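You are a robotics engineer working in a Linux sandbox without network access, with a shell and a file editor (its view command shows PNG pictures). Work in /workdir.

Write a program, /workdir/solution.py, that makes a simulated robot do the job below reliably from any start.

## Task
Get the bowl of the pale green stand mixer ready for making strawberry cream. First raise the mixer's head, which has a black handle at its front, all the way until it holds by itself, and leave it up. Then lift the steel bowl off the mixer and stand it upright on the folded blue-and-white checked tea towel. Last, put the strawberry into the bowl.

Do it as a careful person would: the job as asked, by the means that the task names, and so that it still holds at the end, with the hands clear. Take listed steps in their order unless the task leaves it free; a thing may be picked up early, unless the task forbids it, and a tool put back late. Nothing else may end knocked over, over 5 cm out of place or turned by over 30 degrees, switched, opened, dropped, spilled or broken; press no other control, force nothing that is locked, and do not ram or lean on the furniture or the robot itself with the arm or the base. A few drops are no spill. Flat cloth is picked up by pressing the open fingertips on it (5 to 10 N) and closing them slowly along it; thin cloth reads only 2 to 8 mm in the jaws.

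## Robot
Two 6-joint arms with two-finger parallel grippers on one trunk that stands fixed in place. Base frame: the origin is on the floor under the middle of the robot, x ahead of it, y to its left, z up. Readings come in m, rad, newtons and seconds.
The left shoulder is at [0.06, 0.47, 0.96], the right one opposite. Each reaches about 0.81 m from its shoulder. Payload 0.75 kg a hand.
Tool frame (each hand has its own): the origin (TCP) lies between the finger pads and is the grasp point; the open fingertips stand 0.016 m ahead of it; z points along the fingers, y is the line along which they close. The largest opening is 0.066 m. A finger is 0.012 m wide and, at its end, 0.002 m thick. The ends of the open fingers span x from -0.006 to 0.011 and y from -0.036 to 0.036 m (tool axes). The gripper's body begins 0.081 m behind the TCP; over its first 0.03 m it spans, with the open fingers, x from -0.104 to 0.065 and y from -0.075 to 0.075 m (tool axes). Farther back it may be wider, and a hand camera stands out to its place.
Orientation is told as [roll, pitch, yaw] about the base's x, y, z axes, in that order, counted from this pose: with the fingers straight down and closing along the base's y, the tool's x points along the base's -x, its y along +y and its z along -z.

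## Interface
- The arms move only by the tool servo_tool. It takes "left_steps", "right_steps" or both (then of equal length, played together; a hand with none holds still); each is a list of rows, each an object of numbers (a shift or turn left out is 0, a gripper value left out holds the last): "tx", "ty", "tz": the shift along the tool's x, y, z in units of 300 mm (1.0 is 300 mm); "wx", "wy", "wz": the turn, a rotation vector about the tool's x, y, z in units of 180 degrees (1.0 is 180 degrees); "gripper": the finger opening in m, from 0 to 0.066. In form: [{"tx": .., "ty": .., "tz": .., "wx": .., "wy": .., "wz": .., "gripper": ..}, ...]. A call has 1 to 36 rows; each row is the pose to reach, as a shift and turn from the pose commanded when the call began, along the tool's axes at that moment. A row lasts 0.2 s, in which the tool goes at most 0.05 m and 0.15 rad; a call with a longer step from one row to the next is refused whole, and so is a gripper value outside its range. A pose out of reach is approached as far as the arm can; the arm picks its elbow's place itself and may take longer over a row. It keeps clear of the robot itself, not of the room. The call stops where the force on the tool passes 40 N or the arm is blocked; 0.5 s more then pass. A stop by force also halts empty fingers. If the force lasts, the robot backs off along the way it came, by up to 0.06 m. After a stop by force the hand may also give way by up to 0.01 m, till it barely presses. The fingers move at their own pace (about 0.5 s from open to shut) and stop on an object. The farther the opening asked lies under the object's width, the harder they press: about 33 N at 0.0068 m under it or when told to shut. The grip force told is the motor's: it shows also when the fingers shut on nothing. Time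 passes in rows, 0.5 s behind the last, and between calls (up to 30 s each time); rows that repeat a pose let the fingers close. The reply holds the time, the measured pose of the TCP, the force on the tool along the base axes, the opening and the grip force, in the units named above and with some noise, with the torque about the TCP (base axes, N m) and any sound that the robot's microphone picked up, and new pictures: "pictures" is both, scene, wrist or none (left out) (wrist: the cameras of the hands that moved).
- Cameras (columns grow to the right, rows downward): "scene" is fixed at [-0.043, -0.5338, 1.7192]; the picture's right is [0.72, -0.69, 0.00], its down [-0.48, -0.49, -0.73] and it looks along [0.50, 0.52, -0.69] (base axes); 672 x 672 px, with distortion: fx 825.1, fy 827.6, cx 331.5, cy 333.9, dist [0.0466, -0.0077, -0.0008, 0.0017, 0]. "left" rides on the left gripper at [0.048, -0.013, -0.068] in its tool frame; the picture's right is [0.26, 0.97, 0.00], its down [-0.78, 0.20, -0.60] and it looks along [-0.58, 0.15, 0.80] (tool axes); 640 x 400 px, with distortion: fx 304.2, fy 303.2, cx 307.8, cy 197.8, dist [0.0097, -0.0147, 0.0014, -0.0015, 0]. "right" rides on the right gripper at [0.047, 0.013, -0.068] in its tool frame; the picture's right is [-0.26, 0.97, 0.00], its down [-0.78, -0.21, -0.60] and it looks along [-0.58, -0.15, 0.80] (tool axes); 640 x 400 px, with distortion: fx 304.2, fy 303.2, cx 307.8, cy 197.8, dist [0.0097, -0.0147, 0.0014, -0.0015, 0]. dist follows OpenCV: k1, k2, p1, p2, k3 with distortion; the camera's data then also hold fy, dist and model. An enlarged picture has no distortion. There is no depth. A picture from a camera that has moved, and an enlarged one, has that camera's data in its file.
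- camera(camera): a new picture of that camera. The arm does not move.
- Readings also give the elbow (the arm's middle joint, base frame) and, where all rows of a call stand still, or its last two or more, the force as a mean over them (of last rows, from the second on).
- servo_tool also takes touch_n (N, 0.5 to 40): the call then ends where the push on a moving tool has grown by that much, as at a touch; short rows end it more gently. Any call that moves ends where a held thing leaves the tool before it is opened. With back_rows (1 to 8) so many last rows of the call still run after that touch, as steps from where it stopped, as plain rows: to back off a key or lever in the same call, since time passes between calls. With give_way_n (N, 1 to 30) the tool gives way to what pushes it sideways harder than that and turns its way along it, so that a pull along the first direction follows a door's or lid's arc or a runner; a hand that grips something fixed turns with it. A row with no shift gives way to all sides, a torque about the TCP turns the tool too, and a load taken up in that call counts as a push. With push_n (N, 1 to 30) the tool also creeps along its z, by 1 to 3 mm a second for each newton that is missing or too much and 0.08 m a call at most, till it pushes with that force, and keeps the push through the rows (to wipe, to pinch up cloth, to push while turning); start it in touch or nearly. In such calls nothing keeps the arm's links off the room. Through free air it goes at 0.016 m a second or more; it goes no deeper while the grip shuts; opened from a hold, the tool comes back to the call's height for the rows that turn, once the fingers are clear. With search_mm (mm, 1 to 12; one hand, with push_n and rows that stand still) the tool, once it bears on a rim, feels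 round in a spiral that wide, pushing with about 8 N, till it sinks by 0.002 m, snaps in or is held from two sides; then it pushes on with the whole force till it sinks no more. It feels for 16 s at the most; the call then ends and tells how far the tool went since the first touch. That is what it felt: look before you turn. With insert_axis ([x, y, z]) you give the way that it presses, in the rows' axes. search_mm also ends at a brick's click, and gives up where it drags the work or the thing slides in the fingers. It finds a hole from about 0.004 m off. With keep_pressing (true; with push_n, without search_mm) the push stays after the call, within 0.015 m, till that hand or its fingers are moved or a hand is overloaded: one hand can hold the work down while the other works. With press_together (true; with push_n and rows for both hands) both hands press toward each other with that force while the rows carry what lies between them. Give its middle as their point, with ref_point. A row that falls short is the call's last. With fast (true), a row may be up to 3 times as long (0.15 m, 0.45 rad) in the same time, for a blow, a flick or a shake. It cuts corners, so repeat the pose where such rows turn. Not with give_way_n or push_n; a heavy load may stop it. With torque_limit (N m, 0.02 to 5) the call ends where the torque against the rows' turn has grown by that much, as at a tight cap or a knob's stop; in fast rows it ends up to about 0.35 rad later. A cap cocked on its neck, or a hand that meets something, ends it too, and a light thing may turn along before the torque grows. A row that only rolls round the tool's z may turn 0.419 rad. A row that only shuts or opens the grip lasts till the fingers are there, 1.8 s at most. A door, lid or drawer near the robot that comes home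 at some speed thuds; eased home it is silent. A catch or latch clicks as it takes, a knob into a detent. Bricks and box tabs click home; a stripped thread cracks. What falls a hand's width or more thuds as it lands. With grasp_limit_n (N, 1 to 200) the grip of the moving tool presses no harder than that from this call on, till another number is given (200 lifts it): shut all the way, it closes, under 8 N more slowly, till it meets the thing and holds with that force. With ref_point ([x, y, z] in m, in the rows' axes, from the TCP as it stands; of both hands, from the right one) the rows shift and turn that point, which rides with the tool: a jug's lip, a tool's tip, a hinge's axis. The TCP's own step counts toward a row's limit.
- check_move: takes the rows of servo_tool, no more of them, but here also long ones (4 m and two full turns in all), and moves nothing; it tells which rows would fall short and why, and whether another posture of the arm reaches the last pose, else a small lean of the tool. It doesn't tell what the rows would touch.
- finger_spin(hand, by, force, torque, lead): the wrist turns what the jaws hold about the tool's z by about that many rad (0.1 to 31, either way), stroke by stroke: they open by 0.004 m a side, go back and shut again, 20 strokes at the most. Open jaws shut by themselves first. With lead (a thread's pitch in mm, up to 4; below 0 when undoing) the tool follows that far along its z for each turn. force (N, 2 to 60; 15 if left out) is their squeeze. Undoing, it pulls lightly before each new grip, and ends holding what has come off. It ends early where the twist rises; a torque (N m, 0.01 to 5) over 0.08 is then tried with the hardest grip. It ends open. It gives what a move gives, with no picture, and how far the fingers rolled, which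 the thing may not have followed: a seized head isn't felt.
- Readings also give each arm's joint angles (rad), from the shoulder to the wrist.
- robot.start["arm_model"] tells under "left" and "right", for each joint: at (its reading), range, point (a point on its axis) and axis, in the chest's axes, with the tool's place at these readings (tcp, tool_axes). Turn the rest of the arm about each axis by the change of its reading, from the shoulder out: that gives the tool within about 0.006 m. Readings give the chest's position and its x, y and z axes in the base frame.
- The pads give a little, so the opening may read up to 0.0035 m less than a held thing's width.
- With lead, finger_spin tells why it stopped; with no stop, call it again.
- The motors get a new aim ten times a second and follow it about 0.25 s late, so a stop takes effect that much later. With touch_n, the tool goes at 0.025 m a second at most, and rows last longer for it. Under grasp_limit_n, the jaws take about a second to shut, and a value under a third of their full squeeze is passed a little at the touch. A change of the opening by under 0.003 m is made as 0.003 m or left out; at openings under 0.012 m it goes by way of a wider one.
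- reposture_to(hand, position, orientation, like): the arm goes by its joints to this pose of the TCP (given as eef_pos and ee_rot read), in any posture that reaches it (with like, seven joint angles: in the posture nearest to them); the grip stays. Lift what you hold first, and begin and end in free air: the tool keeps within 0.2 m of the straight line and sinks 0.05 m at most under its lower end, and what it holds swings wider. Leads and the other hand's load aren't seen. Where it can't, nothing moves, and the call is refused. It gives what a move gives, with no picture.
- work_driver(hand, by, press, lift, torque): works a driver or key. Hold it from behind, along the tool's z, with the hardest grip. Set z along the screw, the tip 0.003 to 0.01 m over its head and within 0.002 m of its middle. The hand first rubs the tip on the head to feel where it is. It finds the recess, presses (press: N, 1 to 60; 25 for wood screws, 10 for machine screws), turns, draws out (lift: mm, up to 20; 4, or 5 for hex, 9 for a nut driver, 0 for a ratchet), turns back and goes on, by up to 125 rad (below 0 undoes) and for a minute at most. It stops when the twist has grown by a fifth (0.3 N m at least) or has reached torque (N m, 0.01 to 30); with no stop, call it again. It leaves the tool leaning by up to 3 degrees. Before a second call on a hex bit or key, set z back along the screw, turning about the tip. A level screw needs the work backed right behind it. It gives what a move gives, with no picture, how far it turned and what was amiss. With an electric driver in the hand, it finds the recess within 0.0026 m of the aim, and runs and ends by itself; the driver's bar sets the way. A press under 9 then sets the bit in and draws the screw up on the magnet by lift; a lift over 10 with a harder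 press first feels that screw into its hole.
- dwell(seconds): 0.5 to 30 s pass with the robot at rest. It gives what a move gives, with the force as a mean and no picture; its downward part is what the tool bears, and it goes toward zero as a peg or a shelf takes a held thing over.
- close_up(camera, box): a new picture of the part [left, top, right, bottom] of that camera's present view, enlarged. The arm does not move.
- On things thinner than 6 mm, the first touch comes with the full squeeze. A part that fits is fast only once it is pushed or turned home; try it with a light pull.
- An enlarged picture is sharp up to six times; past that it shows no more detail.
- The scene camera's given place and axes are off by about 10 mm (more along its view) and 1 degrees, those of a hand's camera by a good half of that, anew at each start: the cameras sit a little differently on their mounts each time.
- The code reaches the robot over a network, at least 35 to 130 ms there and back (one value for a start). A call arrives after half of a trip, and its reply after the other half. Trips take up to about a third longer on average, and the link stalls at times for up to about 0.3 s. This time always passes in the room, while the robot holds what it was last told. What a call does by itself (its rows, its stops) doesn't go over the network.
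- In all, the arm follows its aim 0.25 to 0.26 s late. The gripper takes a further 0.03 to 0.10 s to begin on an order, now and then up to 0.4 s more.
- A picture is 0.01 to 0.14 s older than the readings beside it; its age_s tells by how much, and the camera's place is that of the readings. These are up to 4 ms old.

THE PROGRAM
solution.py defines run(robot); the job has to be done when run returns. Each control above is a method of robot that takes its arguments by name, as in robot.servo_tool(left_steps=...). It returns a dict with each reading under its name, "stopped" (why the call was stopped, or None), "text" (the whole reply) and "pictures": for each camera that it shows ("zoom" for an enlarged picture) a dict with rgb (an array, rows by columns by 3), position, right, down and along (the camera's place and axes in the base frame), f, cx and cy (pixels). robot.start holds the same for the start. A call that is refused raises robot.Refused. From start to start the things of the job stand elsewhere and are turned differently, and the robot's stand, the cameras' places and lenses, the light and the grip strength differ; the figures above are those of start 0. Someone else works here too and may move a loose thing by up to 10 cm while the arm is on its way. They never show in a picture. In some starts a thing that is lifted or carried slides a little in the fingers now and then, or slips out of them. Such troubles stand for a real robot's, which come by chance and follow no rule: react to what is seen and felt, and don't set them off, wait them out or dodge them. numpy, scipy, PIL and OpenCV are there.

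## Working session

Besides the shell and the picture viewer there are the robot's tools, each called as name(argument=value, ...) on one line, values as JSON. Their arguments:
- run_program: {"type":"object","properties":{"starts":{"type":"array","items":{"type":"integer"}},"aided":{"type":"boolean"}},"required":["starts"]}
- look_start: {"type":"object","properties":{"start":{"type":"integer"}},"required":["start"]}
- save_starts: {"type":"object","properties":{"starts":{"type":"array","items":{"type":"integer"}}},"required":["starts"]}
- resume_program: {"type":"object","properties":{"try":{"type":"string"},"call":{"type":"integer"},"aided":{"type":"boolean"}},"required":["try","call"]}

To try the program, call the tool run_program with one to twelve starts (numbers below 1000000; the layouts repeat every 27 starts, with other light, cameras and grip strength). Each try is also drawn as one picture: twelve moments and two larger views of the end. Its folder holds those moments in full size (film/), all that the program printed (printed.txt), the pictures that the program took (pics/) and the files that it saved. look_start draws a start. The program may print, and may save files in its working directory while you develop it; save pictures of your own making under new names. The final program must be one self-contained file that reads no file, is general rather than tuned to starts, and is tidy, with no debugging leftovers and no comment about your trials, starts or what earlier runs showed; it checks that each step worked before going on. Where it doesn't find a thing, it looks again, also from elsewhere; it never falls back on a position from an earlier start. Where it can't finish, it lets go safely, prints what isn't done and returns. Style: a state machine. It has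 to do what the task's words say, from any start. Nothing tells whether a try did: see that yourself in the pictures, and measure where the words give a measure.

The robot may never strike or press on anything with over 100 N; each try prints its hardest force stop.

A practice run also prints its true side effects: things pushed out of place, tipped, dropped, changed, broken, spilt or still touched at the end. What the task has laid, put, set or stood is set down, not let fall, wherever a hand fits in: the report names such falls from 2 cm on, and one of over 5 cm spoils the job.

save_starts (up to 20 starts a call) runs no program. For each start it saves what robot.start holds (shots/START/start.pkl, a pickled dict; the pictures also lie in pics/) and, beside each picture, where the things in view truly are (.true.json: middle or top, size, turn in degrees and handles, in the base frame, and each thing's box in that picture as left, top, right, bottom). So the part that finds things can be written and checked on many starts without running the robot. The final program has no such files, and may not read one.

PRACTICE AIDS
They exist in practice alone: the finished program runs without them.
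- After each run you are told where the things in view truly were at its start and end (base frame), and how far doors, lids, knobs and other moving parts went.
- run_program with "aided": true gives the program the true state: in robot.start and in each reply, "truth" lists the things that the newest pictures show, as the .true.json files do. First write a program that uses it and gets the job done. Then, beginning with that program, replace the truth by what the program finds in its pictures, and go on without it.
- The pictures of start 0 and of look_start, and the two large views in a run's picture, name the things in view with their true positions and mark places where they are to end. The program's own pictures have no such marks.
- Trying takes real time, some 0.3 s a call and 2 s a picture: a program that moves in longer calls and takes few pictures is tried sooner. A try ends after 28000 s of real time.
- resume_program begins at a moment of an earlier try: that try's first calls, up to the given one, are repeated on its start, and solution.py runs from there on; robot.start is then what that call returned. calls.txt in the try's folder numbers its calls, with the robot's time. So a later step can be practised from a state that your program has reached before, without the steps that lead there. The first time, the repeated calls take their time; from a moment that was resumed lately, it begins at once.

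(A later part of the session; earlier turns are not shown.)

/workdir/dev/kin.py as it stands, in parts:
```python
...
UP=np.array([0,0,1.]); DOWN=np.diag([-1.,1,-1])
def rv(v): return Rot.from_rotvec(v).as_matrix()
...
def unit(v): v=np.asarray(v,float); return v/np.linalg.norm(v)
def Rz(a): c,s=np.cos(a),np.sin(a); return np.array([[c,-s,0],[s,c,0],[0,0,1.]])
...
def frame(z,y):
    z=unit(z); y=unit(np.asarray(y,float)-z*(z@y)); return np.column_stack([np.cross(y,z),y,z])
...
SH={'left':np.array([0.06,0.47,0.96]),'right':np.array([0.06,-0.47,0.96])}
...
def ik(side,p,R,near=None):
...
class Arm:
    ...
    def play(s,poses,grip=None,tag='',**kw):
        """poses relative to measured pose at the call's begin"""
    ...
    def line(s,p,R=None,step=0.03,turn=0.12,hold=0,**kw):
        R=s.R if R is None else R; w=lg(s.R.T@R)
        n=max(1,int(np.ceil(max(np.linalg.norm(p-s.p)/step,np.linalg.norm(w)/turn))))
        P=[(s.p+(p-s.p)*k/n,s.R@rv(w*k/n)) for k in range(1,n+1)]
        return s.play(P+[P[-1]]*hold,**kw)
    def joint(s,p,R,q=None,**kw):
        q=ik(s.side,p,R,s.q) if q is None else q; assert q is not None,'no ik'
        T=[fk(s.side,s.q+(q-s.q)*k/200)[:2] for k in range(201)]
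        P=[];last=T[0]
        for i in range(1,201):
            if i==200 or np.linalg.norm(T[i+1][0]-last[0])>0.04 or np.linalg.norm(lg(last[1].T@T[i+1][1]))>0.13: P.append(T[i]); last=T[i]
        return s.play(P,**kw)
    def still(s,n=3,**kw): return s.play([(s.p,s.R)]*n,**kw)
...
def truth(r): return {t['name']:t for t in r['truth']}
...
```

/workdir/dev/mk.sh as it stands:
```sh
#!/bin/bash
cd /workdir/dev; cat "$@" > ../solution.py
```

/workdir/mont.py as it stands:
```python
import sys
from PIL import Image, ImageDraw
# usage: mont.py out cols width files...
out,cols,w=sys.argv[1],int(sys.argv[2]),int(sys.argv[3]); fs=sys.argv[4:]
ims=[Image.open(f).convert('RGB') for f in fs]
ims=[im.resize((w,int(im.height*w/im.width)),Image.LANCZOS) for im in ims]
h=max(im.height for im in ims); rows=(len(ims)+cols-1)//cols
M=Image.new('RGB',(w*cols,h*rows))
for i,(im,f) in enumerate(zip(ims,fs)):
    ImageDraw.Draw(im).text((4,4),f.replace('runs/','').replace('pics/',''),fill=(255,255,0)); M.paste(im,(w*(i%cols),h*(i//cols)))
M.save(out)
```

View /tmp/a.png

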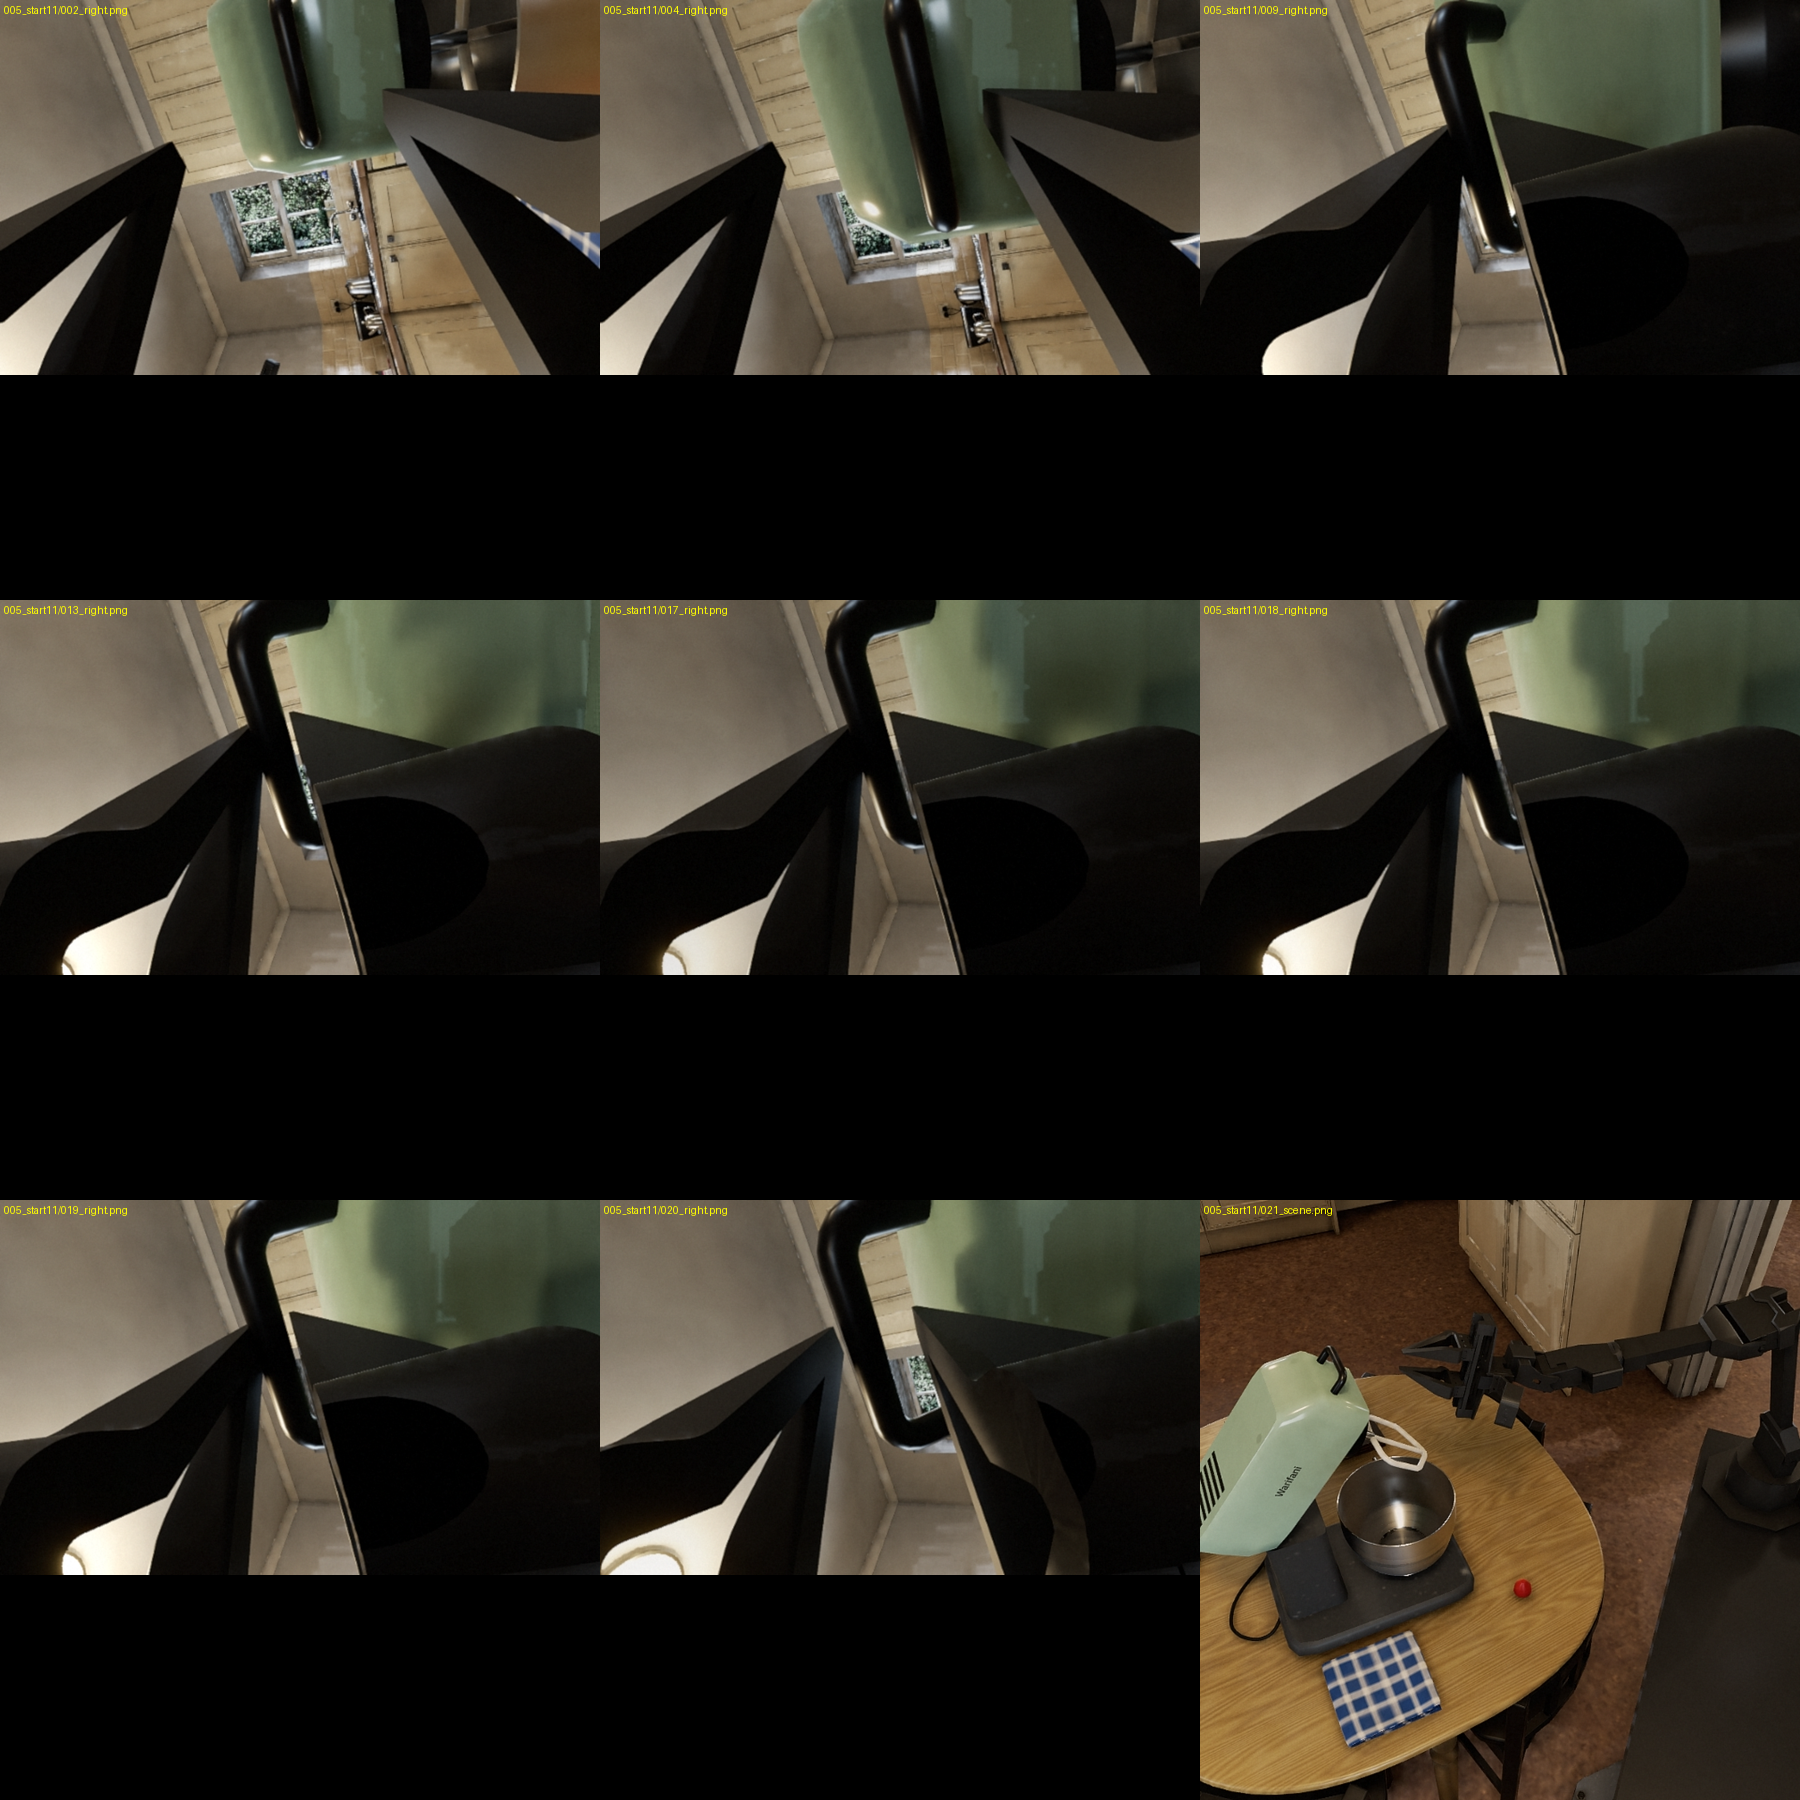

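```bash
cd /workdir/dev; cat >> kin.py <<'E'
def rim_pose(c,az,tilt,flip,lean=0.0,depth=0.02):
    """c rim centre; az azimuth of grip point; tilt in tangent plane (signed), lean outward"""
    r=np.array([np.cos(az),np.sin(az),0]); t=np.cross(UP,r)
    w=UP*np.cos(lean)+r*np.sin(lean); back=w*np.cos(tilt)+t*np.sin(tilt)
    R=frame(-back,np.cross(t,w)*flip)
    return c+r*0.099-w*depth,R
E
cat > p1.py <<'E'
from kin import *
L={'A':((0.615,-0.078),(0.544,0.163),-45),'B':((0.64,0.18),(0.42,0.3),0),'C':((0.58,-0.184),(0.509,0.057),-45),'D':((0.58,-0.113),(0.509,0.127),-45),'E':((0.615,-0.148),(0.544,0.092),-45),'F':((0.65,-0.113),(0.58,0.127),-45)}
for k,(c,t,yaw) in L.items():
  for side in ('right','left'):
    out=[]
    for tilt in (0,20,30,40,50,60,70):
        row=[]
        for C,z in ((c,0.96),(t,0.915)):
            C=np.array([*C,z]); best=9
            for az in range(0,360,5):
                p,R=rim_pose(C,np.radians(az),np.radians(tilt),1,np.radians(5))
                best=min(best,np.linalg.norm(p-R[:,2]*.2-SH[side]))
            row.append(best)
        out.append('%d:%.3f/%.3f'%(tilt,*row))
    print(k,side,*out)
E
python3 p1.py; tail -3 ../runs/005_start11/calls.txt
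```

```text
A right 0:0.593/0.695 20:0.572/0.675 30:0.551/0.655 40:0.527/0.633 50:0.504/0.613 60:0.483/0.595 70:0.468/0.583
A left 0:0.689/0.478 20:0.669/0.457 30:0.648/0.436 40:0.625/0.413 50:0.602/0.391 60:0.583/0.372 70:0.568/0.359
B right 0:0.777/0.747 20:0.757/0.728 30:0.737/0.708 40:0.714/0.686 50:0.692/0.665 60:0.673/0.648 70:0.659/0.636
B left 0:0.563/0.314 20:0.542/0.292 30:0.521/0.270 40:0.497/0.245 50:0.473/0.220 60:0.452/0.198 70:0.437/0.184
C right 0:0.511/0.593 20:0.490/0.573 30:0.469/0.553 40:0.444/0.530 50:0.420/0.509 60:0.398/0.491 70:0.382/0.478
C left 0:0.743/0.513 20:0.723/0.493 30:0.702/0.472 40:0.679/0.449 50:0.657/0.427 60:0.637/0.409 70:0.623/0.396
D right 0:0.546/0.646 20:0.526/0.627 30:0.504/0.606 40:0.480/0.584 50:0.456/0.563 60:0.435/0.545 70:0.419/0.533
D left 0:0.690/0.470 20:0.670/0.449 30:0.649/0.428 40:0.626/0.405 50:0.603/0.383 60:0.584/0.364 70:0.569/0.351
E right 0:0.557/0.641 20:0.536/0.621 30:0.514/0.601 40:0.490/0.579 50:0.467/0.558 60:0.446/0.540 70:0.430/0.527
E left 0:0.738/0.517 20:0.718/0.497 30:0.697/0.476 40:0.674/0.453 50:0.652/0.431 60:0.633/0.413 70:0.618/0.400
F right 0:0.602/0.690 20:0.582/0.670 30:0.560/0.650 40:0.537/0.628 50:0.513/0.607 60:0.493/0.590 70:0.478/0.578
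F left 0:0.737/0.526 20:0.717/0.505 30:0.696/0.485 40:0.673/0.462 50:0.651/0.440 60:0.632/0.421 70:0.617/0.409
16 27.7 s servo_tool
17 29.2 s servo_tool
18 34.8 s dwell
```

```bash
cd /workdir/dev; cat > p2.py <<'E'
from kin import *
c,t=(0.65,-0.113),(0.58,0.127); side='right'
for tilt in (55,-55):
  for flip in (1,-1):
    for C,z in ((c,0.941),(t,0.915)):
        C=np.array([*C,z]); 
        az=min(range(0,360,2),key=lambda az:(lambda p,R:np.linalg.norm(p-R[:,2]*.2-SH[side]))(*rim_pose(C,np.radians(az),np.radians(tilt),1,np.radians(10))))
        p,R=rim_pose(C,np.radians(az),np.radians(tilt),flip,np.radians(10))
        print(tilt,flip,az,'camera up' if R[2,0]>0 else 'camera down',np.linalg.norm(p-R[:,2]*.2-SH[side]).round(3),[q.round(2) for q in ik(side,p,R)])
E
python3 p2.py
```

```text
55 1 156 camera down 0.495 [array([ 0.55,  0.62,  1.43,  1.15,  0.43, -1.61]), array([ 0.55,  0.62,  1.43, -1.99, -0.43,  1.53])]
55 1 174 camera down 0.593 [array([ 0.85,  1.09,  0.61,  0.69,  0.66, -1.09]), array([ 0.85,  1.09,  0.61, -2.45, -0.66,  2.06])]
55 -1 156 camera up 0.495 [array([0.55, 0.62, 1.43, 1.15, 0.43, 1.53]), array([ 0.55,  0.62,  1.43, -1.99, -0.43, -1.61])]
55 -1 174 camera up 0.593 [array([0.85, 1.09, 0.61, 0.69, 0.66, 2.06]), array([ 0.85,  1.09,  0.61, -2.45, -0.66, -1.09])]
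-55 1 266 camera up 0.495 [array([ 0.54,  0.62,  1.43, -1.15,  0.44, -1.52]), array([ 0.54,  0.62,  1.43,  1.99, -0.44,  1.62])]
-55 1 284 camera up 0.593 [array([ 0.85,  1.09,  0.61, -0.69,  0.65, -2.06]), array([ 0.85,  1.09,  0.61,  2.45, -0.65,  1.08])]
-55 -1 266 camera down 0.495 [array([ 0.54,  0.62,  1.43, -1.15,  0.44,  1.62]), array([ 0.54,  0.62,  1.43,  1.99, -0.44, -1.52])]
-55 -1 284 camera down 0.593 [array([ 0.85,  1.09,  0.61, -0.69,  0.65,  1.08]), array([ 0.85,  1.09,  0.61,  2.45, -0.65, -2.06])]
```

```bash
cd /workdir/dev; cat > e3.py <<'E'
def run(robot):
    import json
    a=Arm(robot,'right'); cam=robot.start['pictures']['scene']; C=cam['position']
    P=np.array([0.36,-0.15,1.08]); d=unit(P-C); log=[]
    for axis in (1,0):
        best=None
        for s in (1,-1):
            for t in np.radians(np.arange(0,360,10)):
                z=rv(d*t)@unit(np.cross(d,UP))
                R=frame(z,d*s) if axis==1 else frame(z,np.cross(z,d*s))
                q=ik('right',P+z*0.07,R,a.q)
                if q is not None and abs(q[4])>0.3 and z[2]<0.3 and (best is None or np.abs(q-a.q).sum()<best[0]): best=(np.abs(q-a.q).sum(),R,z)
        _,R,z=best
        a.joint(P+z*0.07,R,tag='pose')
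        for g in (0.066,0.0):
            a.still(grip=g)
            v=P-C; zz=v@cam['along']; u0=cam['cx']+cam['f']*(v@cam['right'])/zz; v0=cam['cy']+cam['f']*(v@cam['down'])/zz; h=0.16*cam['f']/zz
            robot.close_up(camera='scene',box=[int(u0-h),int(v0-h),int(u0+h),int(v0+h)]); log.append([a.p.tolist(),a.R.tolist()])
    json.dump(log,open('poses.json','w'))
E
./mk.sh kin.py e3.py
```

```text
(no output)
```

run_program(starts=[2])

```text
start 2: the program ran to its end; ended at 12 s after 10 calls; force stops 0; side effects: mixer head was not taken as far as it goes; picture: runs/006_start2/film.png
truly, at the start (base frame, m): stand mixer head middle [0.637, -0.127, 1.036], turned to -0.0 degrees (shut 0.0, open 50.0); mixer bowl middle [0.593, -0.197, 0.866], turned -45.0 degrees; folded tea towel middle [0.509, 0.057, 0.758], turned -45.0 degrees; hulled strawberry middle [0.381, -0.081, 0.768], turned 86.0 degrees
truly, at the end (base frame, m): stand mixer head middle [0.637, -0.127, 1.036], turned to -0.0 degrees (shut 0.0, open 50.0); mixer bowl middle [0.593, -0.197, 0.866], turned -45.0 degrees; folded tea towel middle [0.509, 0.057, 0.758], turned -45.0 degrees; hulled strawberry middle [0.381, -0.081, 0.768], turned 86.0 degrees; stand mixer beater middle [0.58, -0.184, 0.881], turned to 0.0 degrees (shut 0.0, open 180.0); stand mixer middle [0.629, -0.134, 0.862], turned -45.0 degrees
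truly, parts that move: stand mixer head turns from 0 (shut) to 50 (open) degrees: -0 at the start, -0 to -0 on the way, -0 at the end; stand mixer beater turns from 0 (shut) to 180 (open) degrees: 0 at the start, 0 to 0 on the way, 0 at the end
pose       t=2.8 p=[ 0.3277 -0.1095  1.0329] err=[-1.2 -2.9 -1.8] rot=[-1.  -0.3  0.1] F=[-11.9  -9.7  -2.1] M=[-0.18  0.11  0.27] w=0.0659 g=0.0 q=[0.59 0.27 1.53 0.86 1.45 0.12]
           t=4.0 p=[ 0.3283 -0.1089  1.0326] err=[ 0.6  0.6 -0.3] rot=[0. 0. 0.] F=[-10.2  -8.6  -0.9] M=[-0.16  0.1   0.27] w=0.0659 g=0.0 q=[0.59 0.27 1.53 0.86 1.45 0.12]
           t=5.6 p=[ 0.3292 -0.1077  1.0325] err=[ 0.9  1.2 -0.1] rot=[ 0.2  0.1 -0.2] F=[-2.5 -3.2  0.9] M=[-0.22  0.13  0.22] w=0.0 g=18.0 q=[0.59 0.28 1.53 0.86 1.44 0.12]
pose       t=8.8 p=[ 0.3284 -0.1057  1.0337] err=[-0.5  0.9 -1. ] rot=[ 0.2 -0.3  0.4] F=[-1.8 -2.1  0.5] M=[-0.11  0.09  0.19] w=0.0 g=18.0 q=[0.59 0.28 1.53 0.88 1.44 1.68]
           t=10.4 p=[ 0.3283 -0.1057  1.0337] err=[-0.1  0.   0. ] rot=[-0.1  0.1 -0. ] F=[-6.8 -3.3 -1.1] M=[ 0.08 -0.23 -0.19] w=0.0659 g=0.1 q=[0.59 0.28 1.53 0.88 1.44 1.68]
           t=12.0 p=[ 0.3281 -0.1059  1.0338] err=[-0.2 -0.2  0.1] rot=[-0.2  0.2 -0.1] F=[-1.8 -2.4  0.5] M=[-0.11  0.07  0.21] w=0.0 g=17.5 q=[0.59 0.28 1.53 0.88 1.45 1.68]
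```

```bash
cd /workdir; ls runs/006_start2; cat > dev/grid.py <<'E'
import json,glob,numpy as np,cv2
L=json.load(open('runs/006_start2/poses.json')); out=[]
for (p,R),f,ax in zip(L,sorted(glob.glob('runs/006_start2/pics/*zoom.png')),(0,0,1,1)):
    p,R=np.array(p),np.array(R); c=json.load(open(f[:-3]+'json')); im=cv2.imread(f)
    im=(255*(im/255.)**0.55).astype(np.uint8)
    s=np.arange(-0.13,0.13,0.0003); zs=np.arange(0.04,-0.22,-0.0003)
    X=p+s[None,:,None]*R[:,ax]+zs[:,None,None]*R[:,2]-c['position']; z=X@c['along']
    o=cv2.remap(im,(c['cx']+c['f']*(X@c['right'])/z).astype('f'),(c['cy']+c['f']*(X@c['down'])/z).astype('f'),cv2.INTER_CUBIC)
    for v in np.arange(-0.12,0.121,0.02):
        k=int((v+0.13)/0.0003); o[:,k]=o[:,k]*0.5+[0,128,0]; cv2.putText(o,'%s%d'%('xy'[ax],round(v*1000)),(k,12),0,0.45,(0,255,255))
    for v in np.arange(0.02,-0.21,-0.02):
        k=int((0.04-v)/0.0003); o[k]=o[k]*0.5+[0,128,0]; cv2.putText(o,'%d'%round(v*1000),(0,k),0,0.45,(0,255,255))
    out.append(o)
cv2.imwrite('/tmp/a.png',np.vstack([np.hstack(out[:2]),np.hstack(out[2:])]))
E
python3 dev/grid.py
```

```text
calls.txt
film
film.png
pics
poses.json
printed.txt
solution.py
```

View /tmp/a.png

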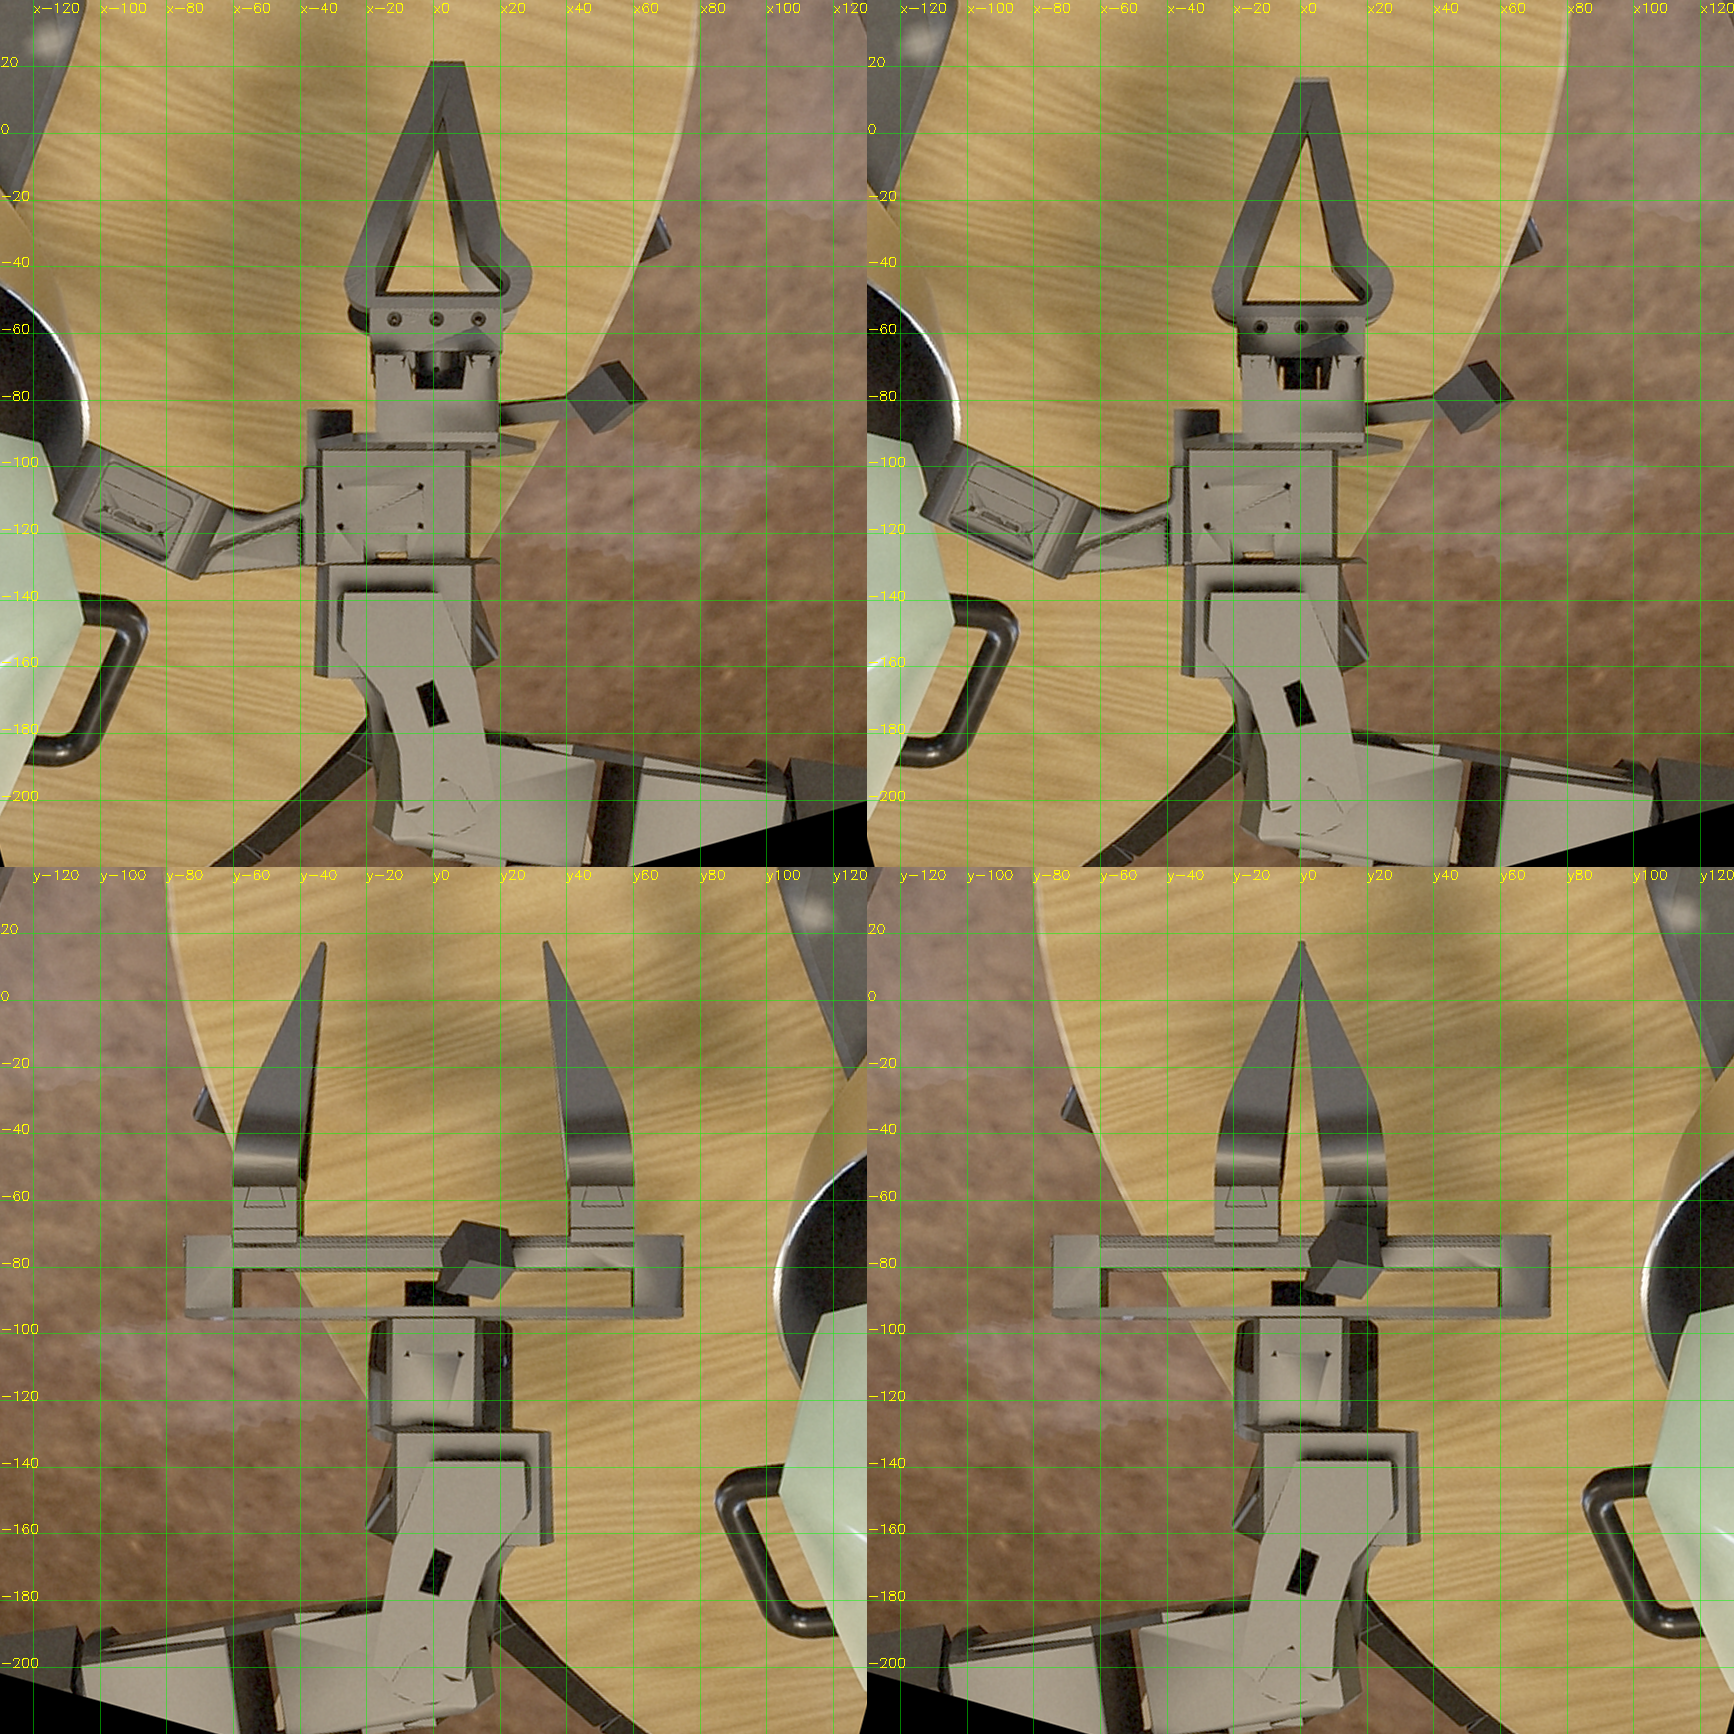

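```bash
cd /workdir/dev; cat > e4.py <<'E'
def bowl(r):
    b=truth(r).get('mixer bowl'); return b and (b['centre'],b['yaw'],b['tilt'],b['foot_top_z'])
def run(robot):
    a=Arm(robot,'right'); c=np.array([0.650,-0.113,0.941])
    first=True
    for tilt,depth in ((25,0.028),(50,0.02)):
        tilt=np.radians(tilt); lean=np.radians(10)
        az=min(np.radians(np.arange(0,360,2)),key=lambda az:(lambda p,R:np.linalg.norm(p-R[:,2]*.2-SH['right']))(*rim_pose(c,az,tilt,1,lean)))
        p,R=rim_pose(c,az,tilt,-1,lean,depth)
        R=Rz(tilt*0.15)@R
        r=np.array([np.cos(az),np.sin(az),0])
        print(np.degrees(az),ik('right',p,R))
        if first:
            a.line(np.array([0.42,-0.2,1.15]),tag='away')
            a.joint(p+UP*0.06+r*0.08,R,tag='pre',grip=0.04)
        else: a.line(p+UP*0.06+r*0.08,R,tag='pre')
        first=False
        a.line(p+UP*0.05+r*0.006,R,tag='over',pictures='both')
        a.line(p,R,step=0.01,tag='down',pictures='wrist')
        x=a.still(grip=0,tag='grip',pictures='both'); print(bowl(x))
        x=a.line(a.p+UP*0.045,step=0.008,hold=3,tag='lift',pictures='both'); print(bowl(x))
        x=robot.dwell(seconds=3); x=robot.camera(camera='scene'); print(bowl(x))
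        x=a.play([(a.p-UP*0.005*k,a.R) for k in range(1,10)],tag='set',pictures='scene'); print(bowl(x))
        a.still(grip=0.04)
        x=a.line(a.p+UP*0.06,tag='up',pictures='scene'); print(bowl(x))
        a.line(a.p+r*0.06,tag='out')
E
./mk.sh kin.py e4.py
```

```text
(no output)
```

resume_program(try="runs/005_start11", call=17, aided=true)

```text
start 11: the program ran to its end; ended at 70 s after 23 calls; force stops 2, the hardest at 49 N; side effects: none; picture: runs/007_start11/film.png
truly, at the start (base frame, m): stand mixer head middle [0.708, -0.056, 1.036], turned to -0.0 degrees (shut 0.0, open 50.0); mixer bowl middle [0.663, -0.126, 0.866], turned -45.0 degrees; folded tea towel middle [0.58, 0.127, 0.758], turned -45.0 degrees; hulled strawberry middle [0.421, -0.133, 0.768], turned -112.0 degrees
truly, at the end (base frame, m): stand mixer head middle [0.755, -0.008, 1.105], turned to 41.7 degrees (shut 0.0, open 50.0); mixer bowl middle [0.668, -0.109, 0.866], turned -38.0 degrees; folded tea towel middle [0.58, 0.127, 0.758], turned -45.0 degrees; hulled strawberry middle [0.421, -0.133, 0.768], turned -112.0 degrees; stand mixer beater middle [0.64, -0.124, 1.043], turned to -29.6 degrees (shut 0.0, open 180.0); stand mixer middle [0.7, -0.064, 0.862], turned -45.0 degrees; dining table middle [0.776, -0.143, 0.375], turned -42.0 degrees
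truly, parts that move: stand mixer head turns from 0 (shut) to 50 (open) degrees: -0 at the start, -0 to 50 on the way, 41.7 at the end; stand mixer beater turns from 0 (shut) to 180 (open) degrees: 0 at the start, -42.7 to 0 on the way, -29.6 at the end
p=[ 0.5496 -0.1053  0.9766] err=[ -1.5   0.5 -19. ] rot=[-0.6  1.3  0.1] F=[-7.7 -4.1 -7.8] M=[ 0.27 -0.3  -0.08] w=0.0399 g=0.1 q=[ 0.54  0.73  0.8  -2.81 -1.29 -1.09]
([0.664, -0.126, 0.866], -45.0, 0, [0.79, 0.941])
out        t=52.0 p=[ 0.4931 -0.1038  0.9779] err=[ 3.5 -0.6  1.3] rot=[-0.1 -0.2  0. ] F=[21.6 13.2  3.4] M=[-0.11  0.4   0.16] w=0.0399 g=0.1 q=[ 0.6   0.52  1.17 -2.82 -1.12 -1.08]
158.0 [array([0.51535595, 0.65410573, 1.30632926, 0.93008204, 0.63141143, 1.63558576]), array([ 0.51535595,  0.65410573,  1.30632926, -2.21151062, -0.63141143, -1.50600689])]
pre        t=53.4 p=[ 0.4866 -0.0473  0.9801] err=[-0.7 -0.1 -1.2] rot=[-0.6 -0.3  0.1] F=[18.  12.6 -1.1] M=[-0.16  0.2   0.23] w=0.0399 g=0.2 q=[ 0.65  0.43  1.48 -2.35 -0.56 -1.29]
over       t=54.7 p=[ 0.5519 -0.0748  0.9907] err=[-4.   0.2 19.4] rot=[ 1.4 -1.2 -0.1] F=[-18.3  -9.8  -2.4] M=[ 0.01 -0.34 -0.28] w=0.0399 g=0.0 q=[ 0.53  0.54  1.28 -2.31 -0.69 -1.36]
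down       t=56.9 p=[ 0.5619 -0.0744  0.9292] err=[0.5 2.8 7.9] rot=[ 0.4 -0.7  0.3] F=[2.  1.5 5.9] M=[-0.19  0.17  0.22] w=0.0399 g=0.1 q=[ 0.52  0.65  1.3  -2.21 -0.64 -1.51]
grip       t=58.3 p=[ 0.563  -0.0758  0.9268] err=[ 1.1 -1.4 -2.4] rot=[ 0.1  0.6 -0.5] F=[-6.5 -3.7  5.1] M=[-0.21 -0.17 -0.25] w=0.0066 g=24.4 q=[ 0.52  0.65  1.3  -2.21 -0.64 -1.5 ]
([0.665, -0.118, 0.868], -39.0, 2, [0.788, 0.947])
lift       t=60.6 p=[ 0.5613 -0.0793  0.9313] err=[ -1.7  -3.5 -40.5] rot=[-2.   3.2 -0.4] F=[ -0.4   0.  -12.5] M=[ 0.2  -0.23 -0.4 ] w=0.0059 g=23.6 q=[ 0.51  0.65  1.25 -2.32 -0.7  -1.36]
([0.661, -0.117, 0.866], -37.0, 1, [0.788, 0.944])
([0.66, -0.116, 0.866], -37.0, 2, [0.786, 0.947])
set        t=66.7 p=[ 0.5682 -0.078   0.9323] err=[ 6.9  1.3 46. ] rot=[ 2.3 -2.8 -0.5] F=[-4.3 -6.2  9.5] M=[-0.24 -0.26 -0.87] w=0.0059 g=23.6 q=[ 0.51  0.65  1.27 -2.22 -0.65 -1.46]
([0.669, -0.113, 0.867], -38.0, 3, [0.785, 0.949])
           t=68.0 p=[ 0.5681 -0.0781  0.9318] err=[-0.1 -0.1 -0.5] rot=[ 0.1 -0.1  0.1] F=[-7.1 -6.3  8.7] M=[ 0.17 -0.59 -1.07] w=0.0403 g=0.0 q=[ 0.51  0.65  1.28 -2.22 -0.64 -1.47]
up         t=69.2 p=[ 0.5637 -0.0795  0.9384] err=[ -4.4  -1.4 -53.4] rot=[-2.3  5.2 -0.6] F=[-10.   -7.  -14.8] M=[ 0.91 -0.45 -1.2 ] w=0.0403 g=0.2 q=[ 0.51  0.66  1.21 -2.36 -0.74 -1.27]
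([0.668, -0.109, 0.866], -38.0, 0, [0.791, 0.941])
out        t=70.4 p=[ 0.5118 -0.0543  0.9575] err=[ 3.7  2.7 19.1] rot=[ 0.4 -3.7  1.8] F=[19.7 11.3 -1.9] M=[-0.2   0.26  0.28] w=0.0403 g=0.2 q=[ 0.61  0.52  1.4  -2.33 -0.61 -1.32]
```

```bash
cd /workdir; head -22 runs/007_start11/printed.txt| cut -c1-220 ; python3 mont.py /tmp/a.png 4 480 $(ls runs/007_start11/pics/*scene.png | tail -11)
```

```text
178.0 [array([0.53190014, 0.73867774, 0.99887434, 0.34393722, 1.06495619, 1.91720021]), array([ 0.53190014,  0.73867774,  0.99887434, -2.79765544, -1.06495619, -1.22439245])]
away       t=31.5 p=[ 0.4189 -0.2012  1.1565] err=[-1.1 -1.2  6.5] rot=[ 0.5 -0.7 -0.1] F=[11.7  8.1 -0.4] M=[-0.28  0.36  0.11] w=0.0248 g=0.0 q=[ 0.7  -0.21  2.31  0.2  -0.78 -1.68]
pre        t=36.6 p=[ 0.4717 -0.107   0.983 ] err=[-4.3 -0.1  9.6] rot=[ 0.8 -0.9  0.4] F=[-17.4 -10.6  -5.2] M=[ 0.33 -0.35 -0.13] w=0.0399 g=0.0 q=[ 0.62  0.41  1.34 -2.82 -1.01 -1.14]
over       t=37.8 p=[ 0.5494 -0.1093  0.9628] err=[-0.5  0.2 -0.6] rot=[-0.1  0.2 -0.6] F=[-23.5 -13.4  -5.8] M=[ 0.25 -0.27 -0.15] w=0.0399 g=0.1 q=[ 0.54  0.69  0.92 -2.82 -1.18 -1.16]
down       t=39.4 p=[ 0.5507 -0.1068  0.9373] err=[-5.2  2.9 23.9] rot=[ 1.1  1.1 -1.8] F=[-29.8 -14.   16.1] M=[ 0.54 -3.19 -2.82] w=0.0399 g=0.1 q=[ 0.54  0.71  0.98 -2.79 -1.11 -1.17]
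grip       t=40.0 p=[ 0.5477 -0.1065  0.9254] err=[ -3.    0.3 -11.9] rot=[-0.3  1.8 -0.7] F=[-11.6  -6.3  -4.9] M=[ 0.31 -0.61 -0.42] w=0.0399 g=0.1 q=[ 0.54  0.72  0.99 -2.79 -1.11 -1.15]
       ['stopped in row 1 (right hand): the force on the tool passed its limit at 49 N (the readings are from after the stop); the commanded pose is now the me']
([0.664, -0.126, 0.866], -45.0, 0, [0.79, 0.941])
lift       t=42.4 p=[ 0.5482 -0.1062  0.9574] err=[  0.5   0.3 -13. ] rot=[-0.6  0.6  0.4] F=[-3.7 -1.6 -9.1] M=[ 0.29 -0.35 -0.09] w=0.0399 g=0.1 q=[ 0.54  0.73  0.87 -2.81 -1.24 -1.11]
([0.664, -0.126, 0.866], -45.0, 0, [0.79, 0.941])
([0.664, -0.126, 0.866], -45.0, 0, [0.79, 0.941])
set        t=48.4 p=[ 0.5512 -0.1057  0.936 ] err=[ 3.   0.5 23.6] rot=[ 0.8 -1.7 -0.1] F=[10.5  6.2  4. ] M=[-0.28  0.37  0.14] w=0.0399 g=0.0 q=[ 0.54  0.72  0.96 -2.79 -1.12 -1.15]
([0.664, -0.126, 0.866], -45.0, 0, [0.79, 0.941])
           t=49.6 p=[ 0.5511 -0.1058  0.9356] err=[-0.1 -0.1 -0.4] rot=[0. 0. 0.] F=[9.  4.3 4.5] M=[-0.26  0.32  0.13] w=0.0399 g=0.0 q=[ 0.54  0.72  0.96 -2.79 -1.12 -1.15]
up         t=50.8 p=[ 0.5496 -0.1053  0.9766] err=[ -1.5   0.5 -19. ] rot=[-0.6  1.3  0.1] F=[-7.7 -4.1 -7.8] M=[ 0.27 -0.3  -0.08] w=0.0399 g=0.1 q=[ 0.54  0.73  0.8  -2.81 -1.29 -1.09]
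([0.664, -0.126, 0.866], -45.0, 0, [0.79, 0.941])
out        t=52.0 p=[ 0.4931 -0.1038  0.9779] err=[ 3.5 -0.6  1.3] rot=[-0.1 -0.2  0. ] F=[21.6 13.2  3.4] M=[-0.11  0.4   0.16] w=0.0399 g=0.1 q=[ 0.6   0.52  1.17 -2.82 -1.12 -1.08]
158.0 [array([0.51535595, 0.65410573, 1.30632926, 0.93008204, 0.63141143, 1.63558576]), array([ 0.51535595,  0.65410573,  1.30632926, -2.21151062, -0.63141143, -1.50600689])]
pre        t=53.4 p=[ 0.4866 -0.0473  0.9801] err=[-0.7 -0.1 -1.2] rot=[-0.6 -0.3  0.1] F=[18.  12.6 -1.1] M=[-0.16  0.2   0.23] w=0.0399 g=0.2 q=[ 0.65  0.43  1.48 -2.35 -0.56 -1.29]
over       t=54.7 p=[ 0.5519 -0.0748  0.9907] err=[-4.   0.2 19.4] rot=[ 1.4 -1.2 -0.1] F=[-18.3  -9.8  -2.4] M=[ 0.01 -0.34 -0.28] w=0.0399 g=0.0 q=[ 0.53  0.54  1.28 -2.31 -0.69 -1.36]
down       t=56.9 p=[ 0.5619 -0.0744  0.9292] err=[0.5 2.8 7.9] rot=[ 0.4 -0.7  0.3] F=[2.  1.5 5.9] M=[-0.19  0.17  0.22] w=0.0399 g=0.1 q=[ 0.52  0.65  1.3  -2.21 -0.64 -1.51]
grip       t=58.3 p=[ 0.563  -0.0758  0.9268] err=[ 1.1 -1.4 -2.4] rot=[ 0.1  0.6 -0.5] F=[-6.5 -3.7  5.1] M=[-0.21 -0.17 -0.25] w=0.0066 g=24.4 q=[ 0.52  0.65  1.3  -2.21 -0.64 -1.5 ]
```

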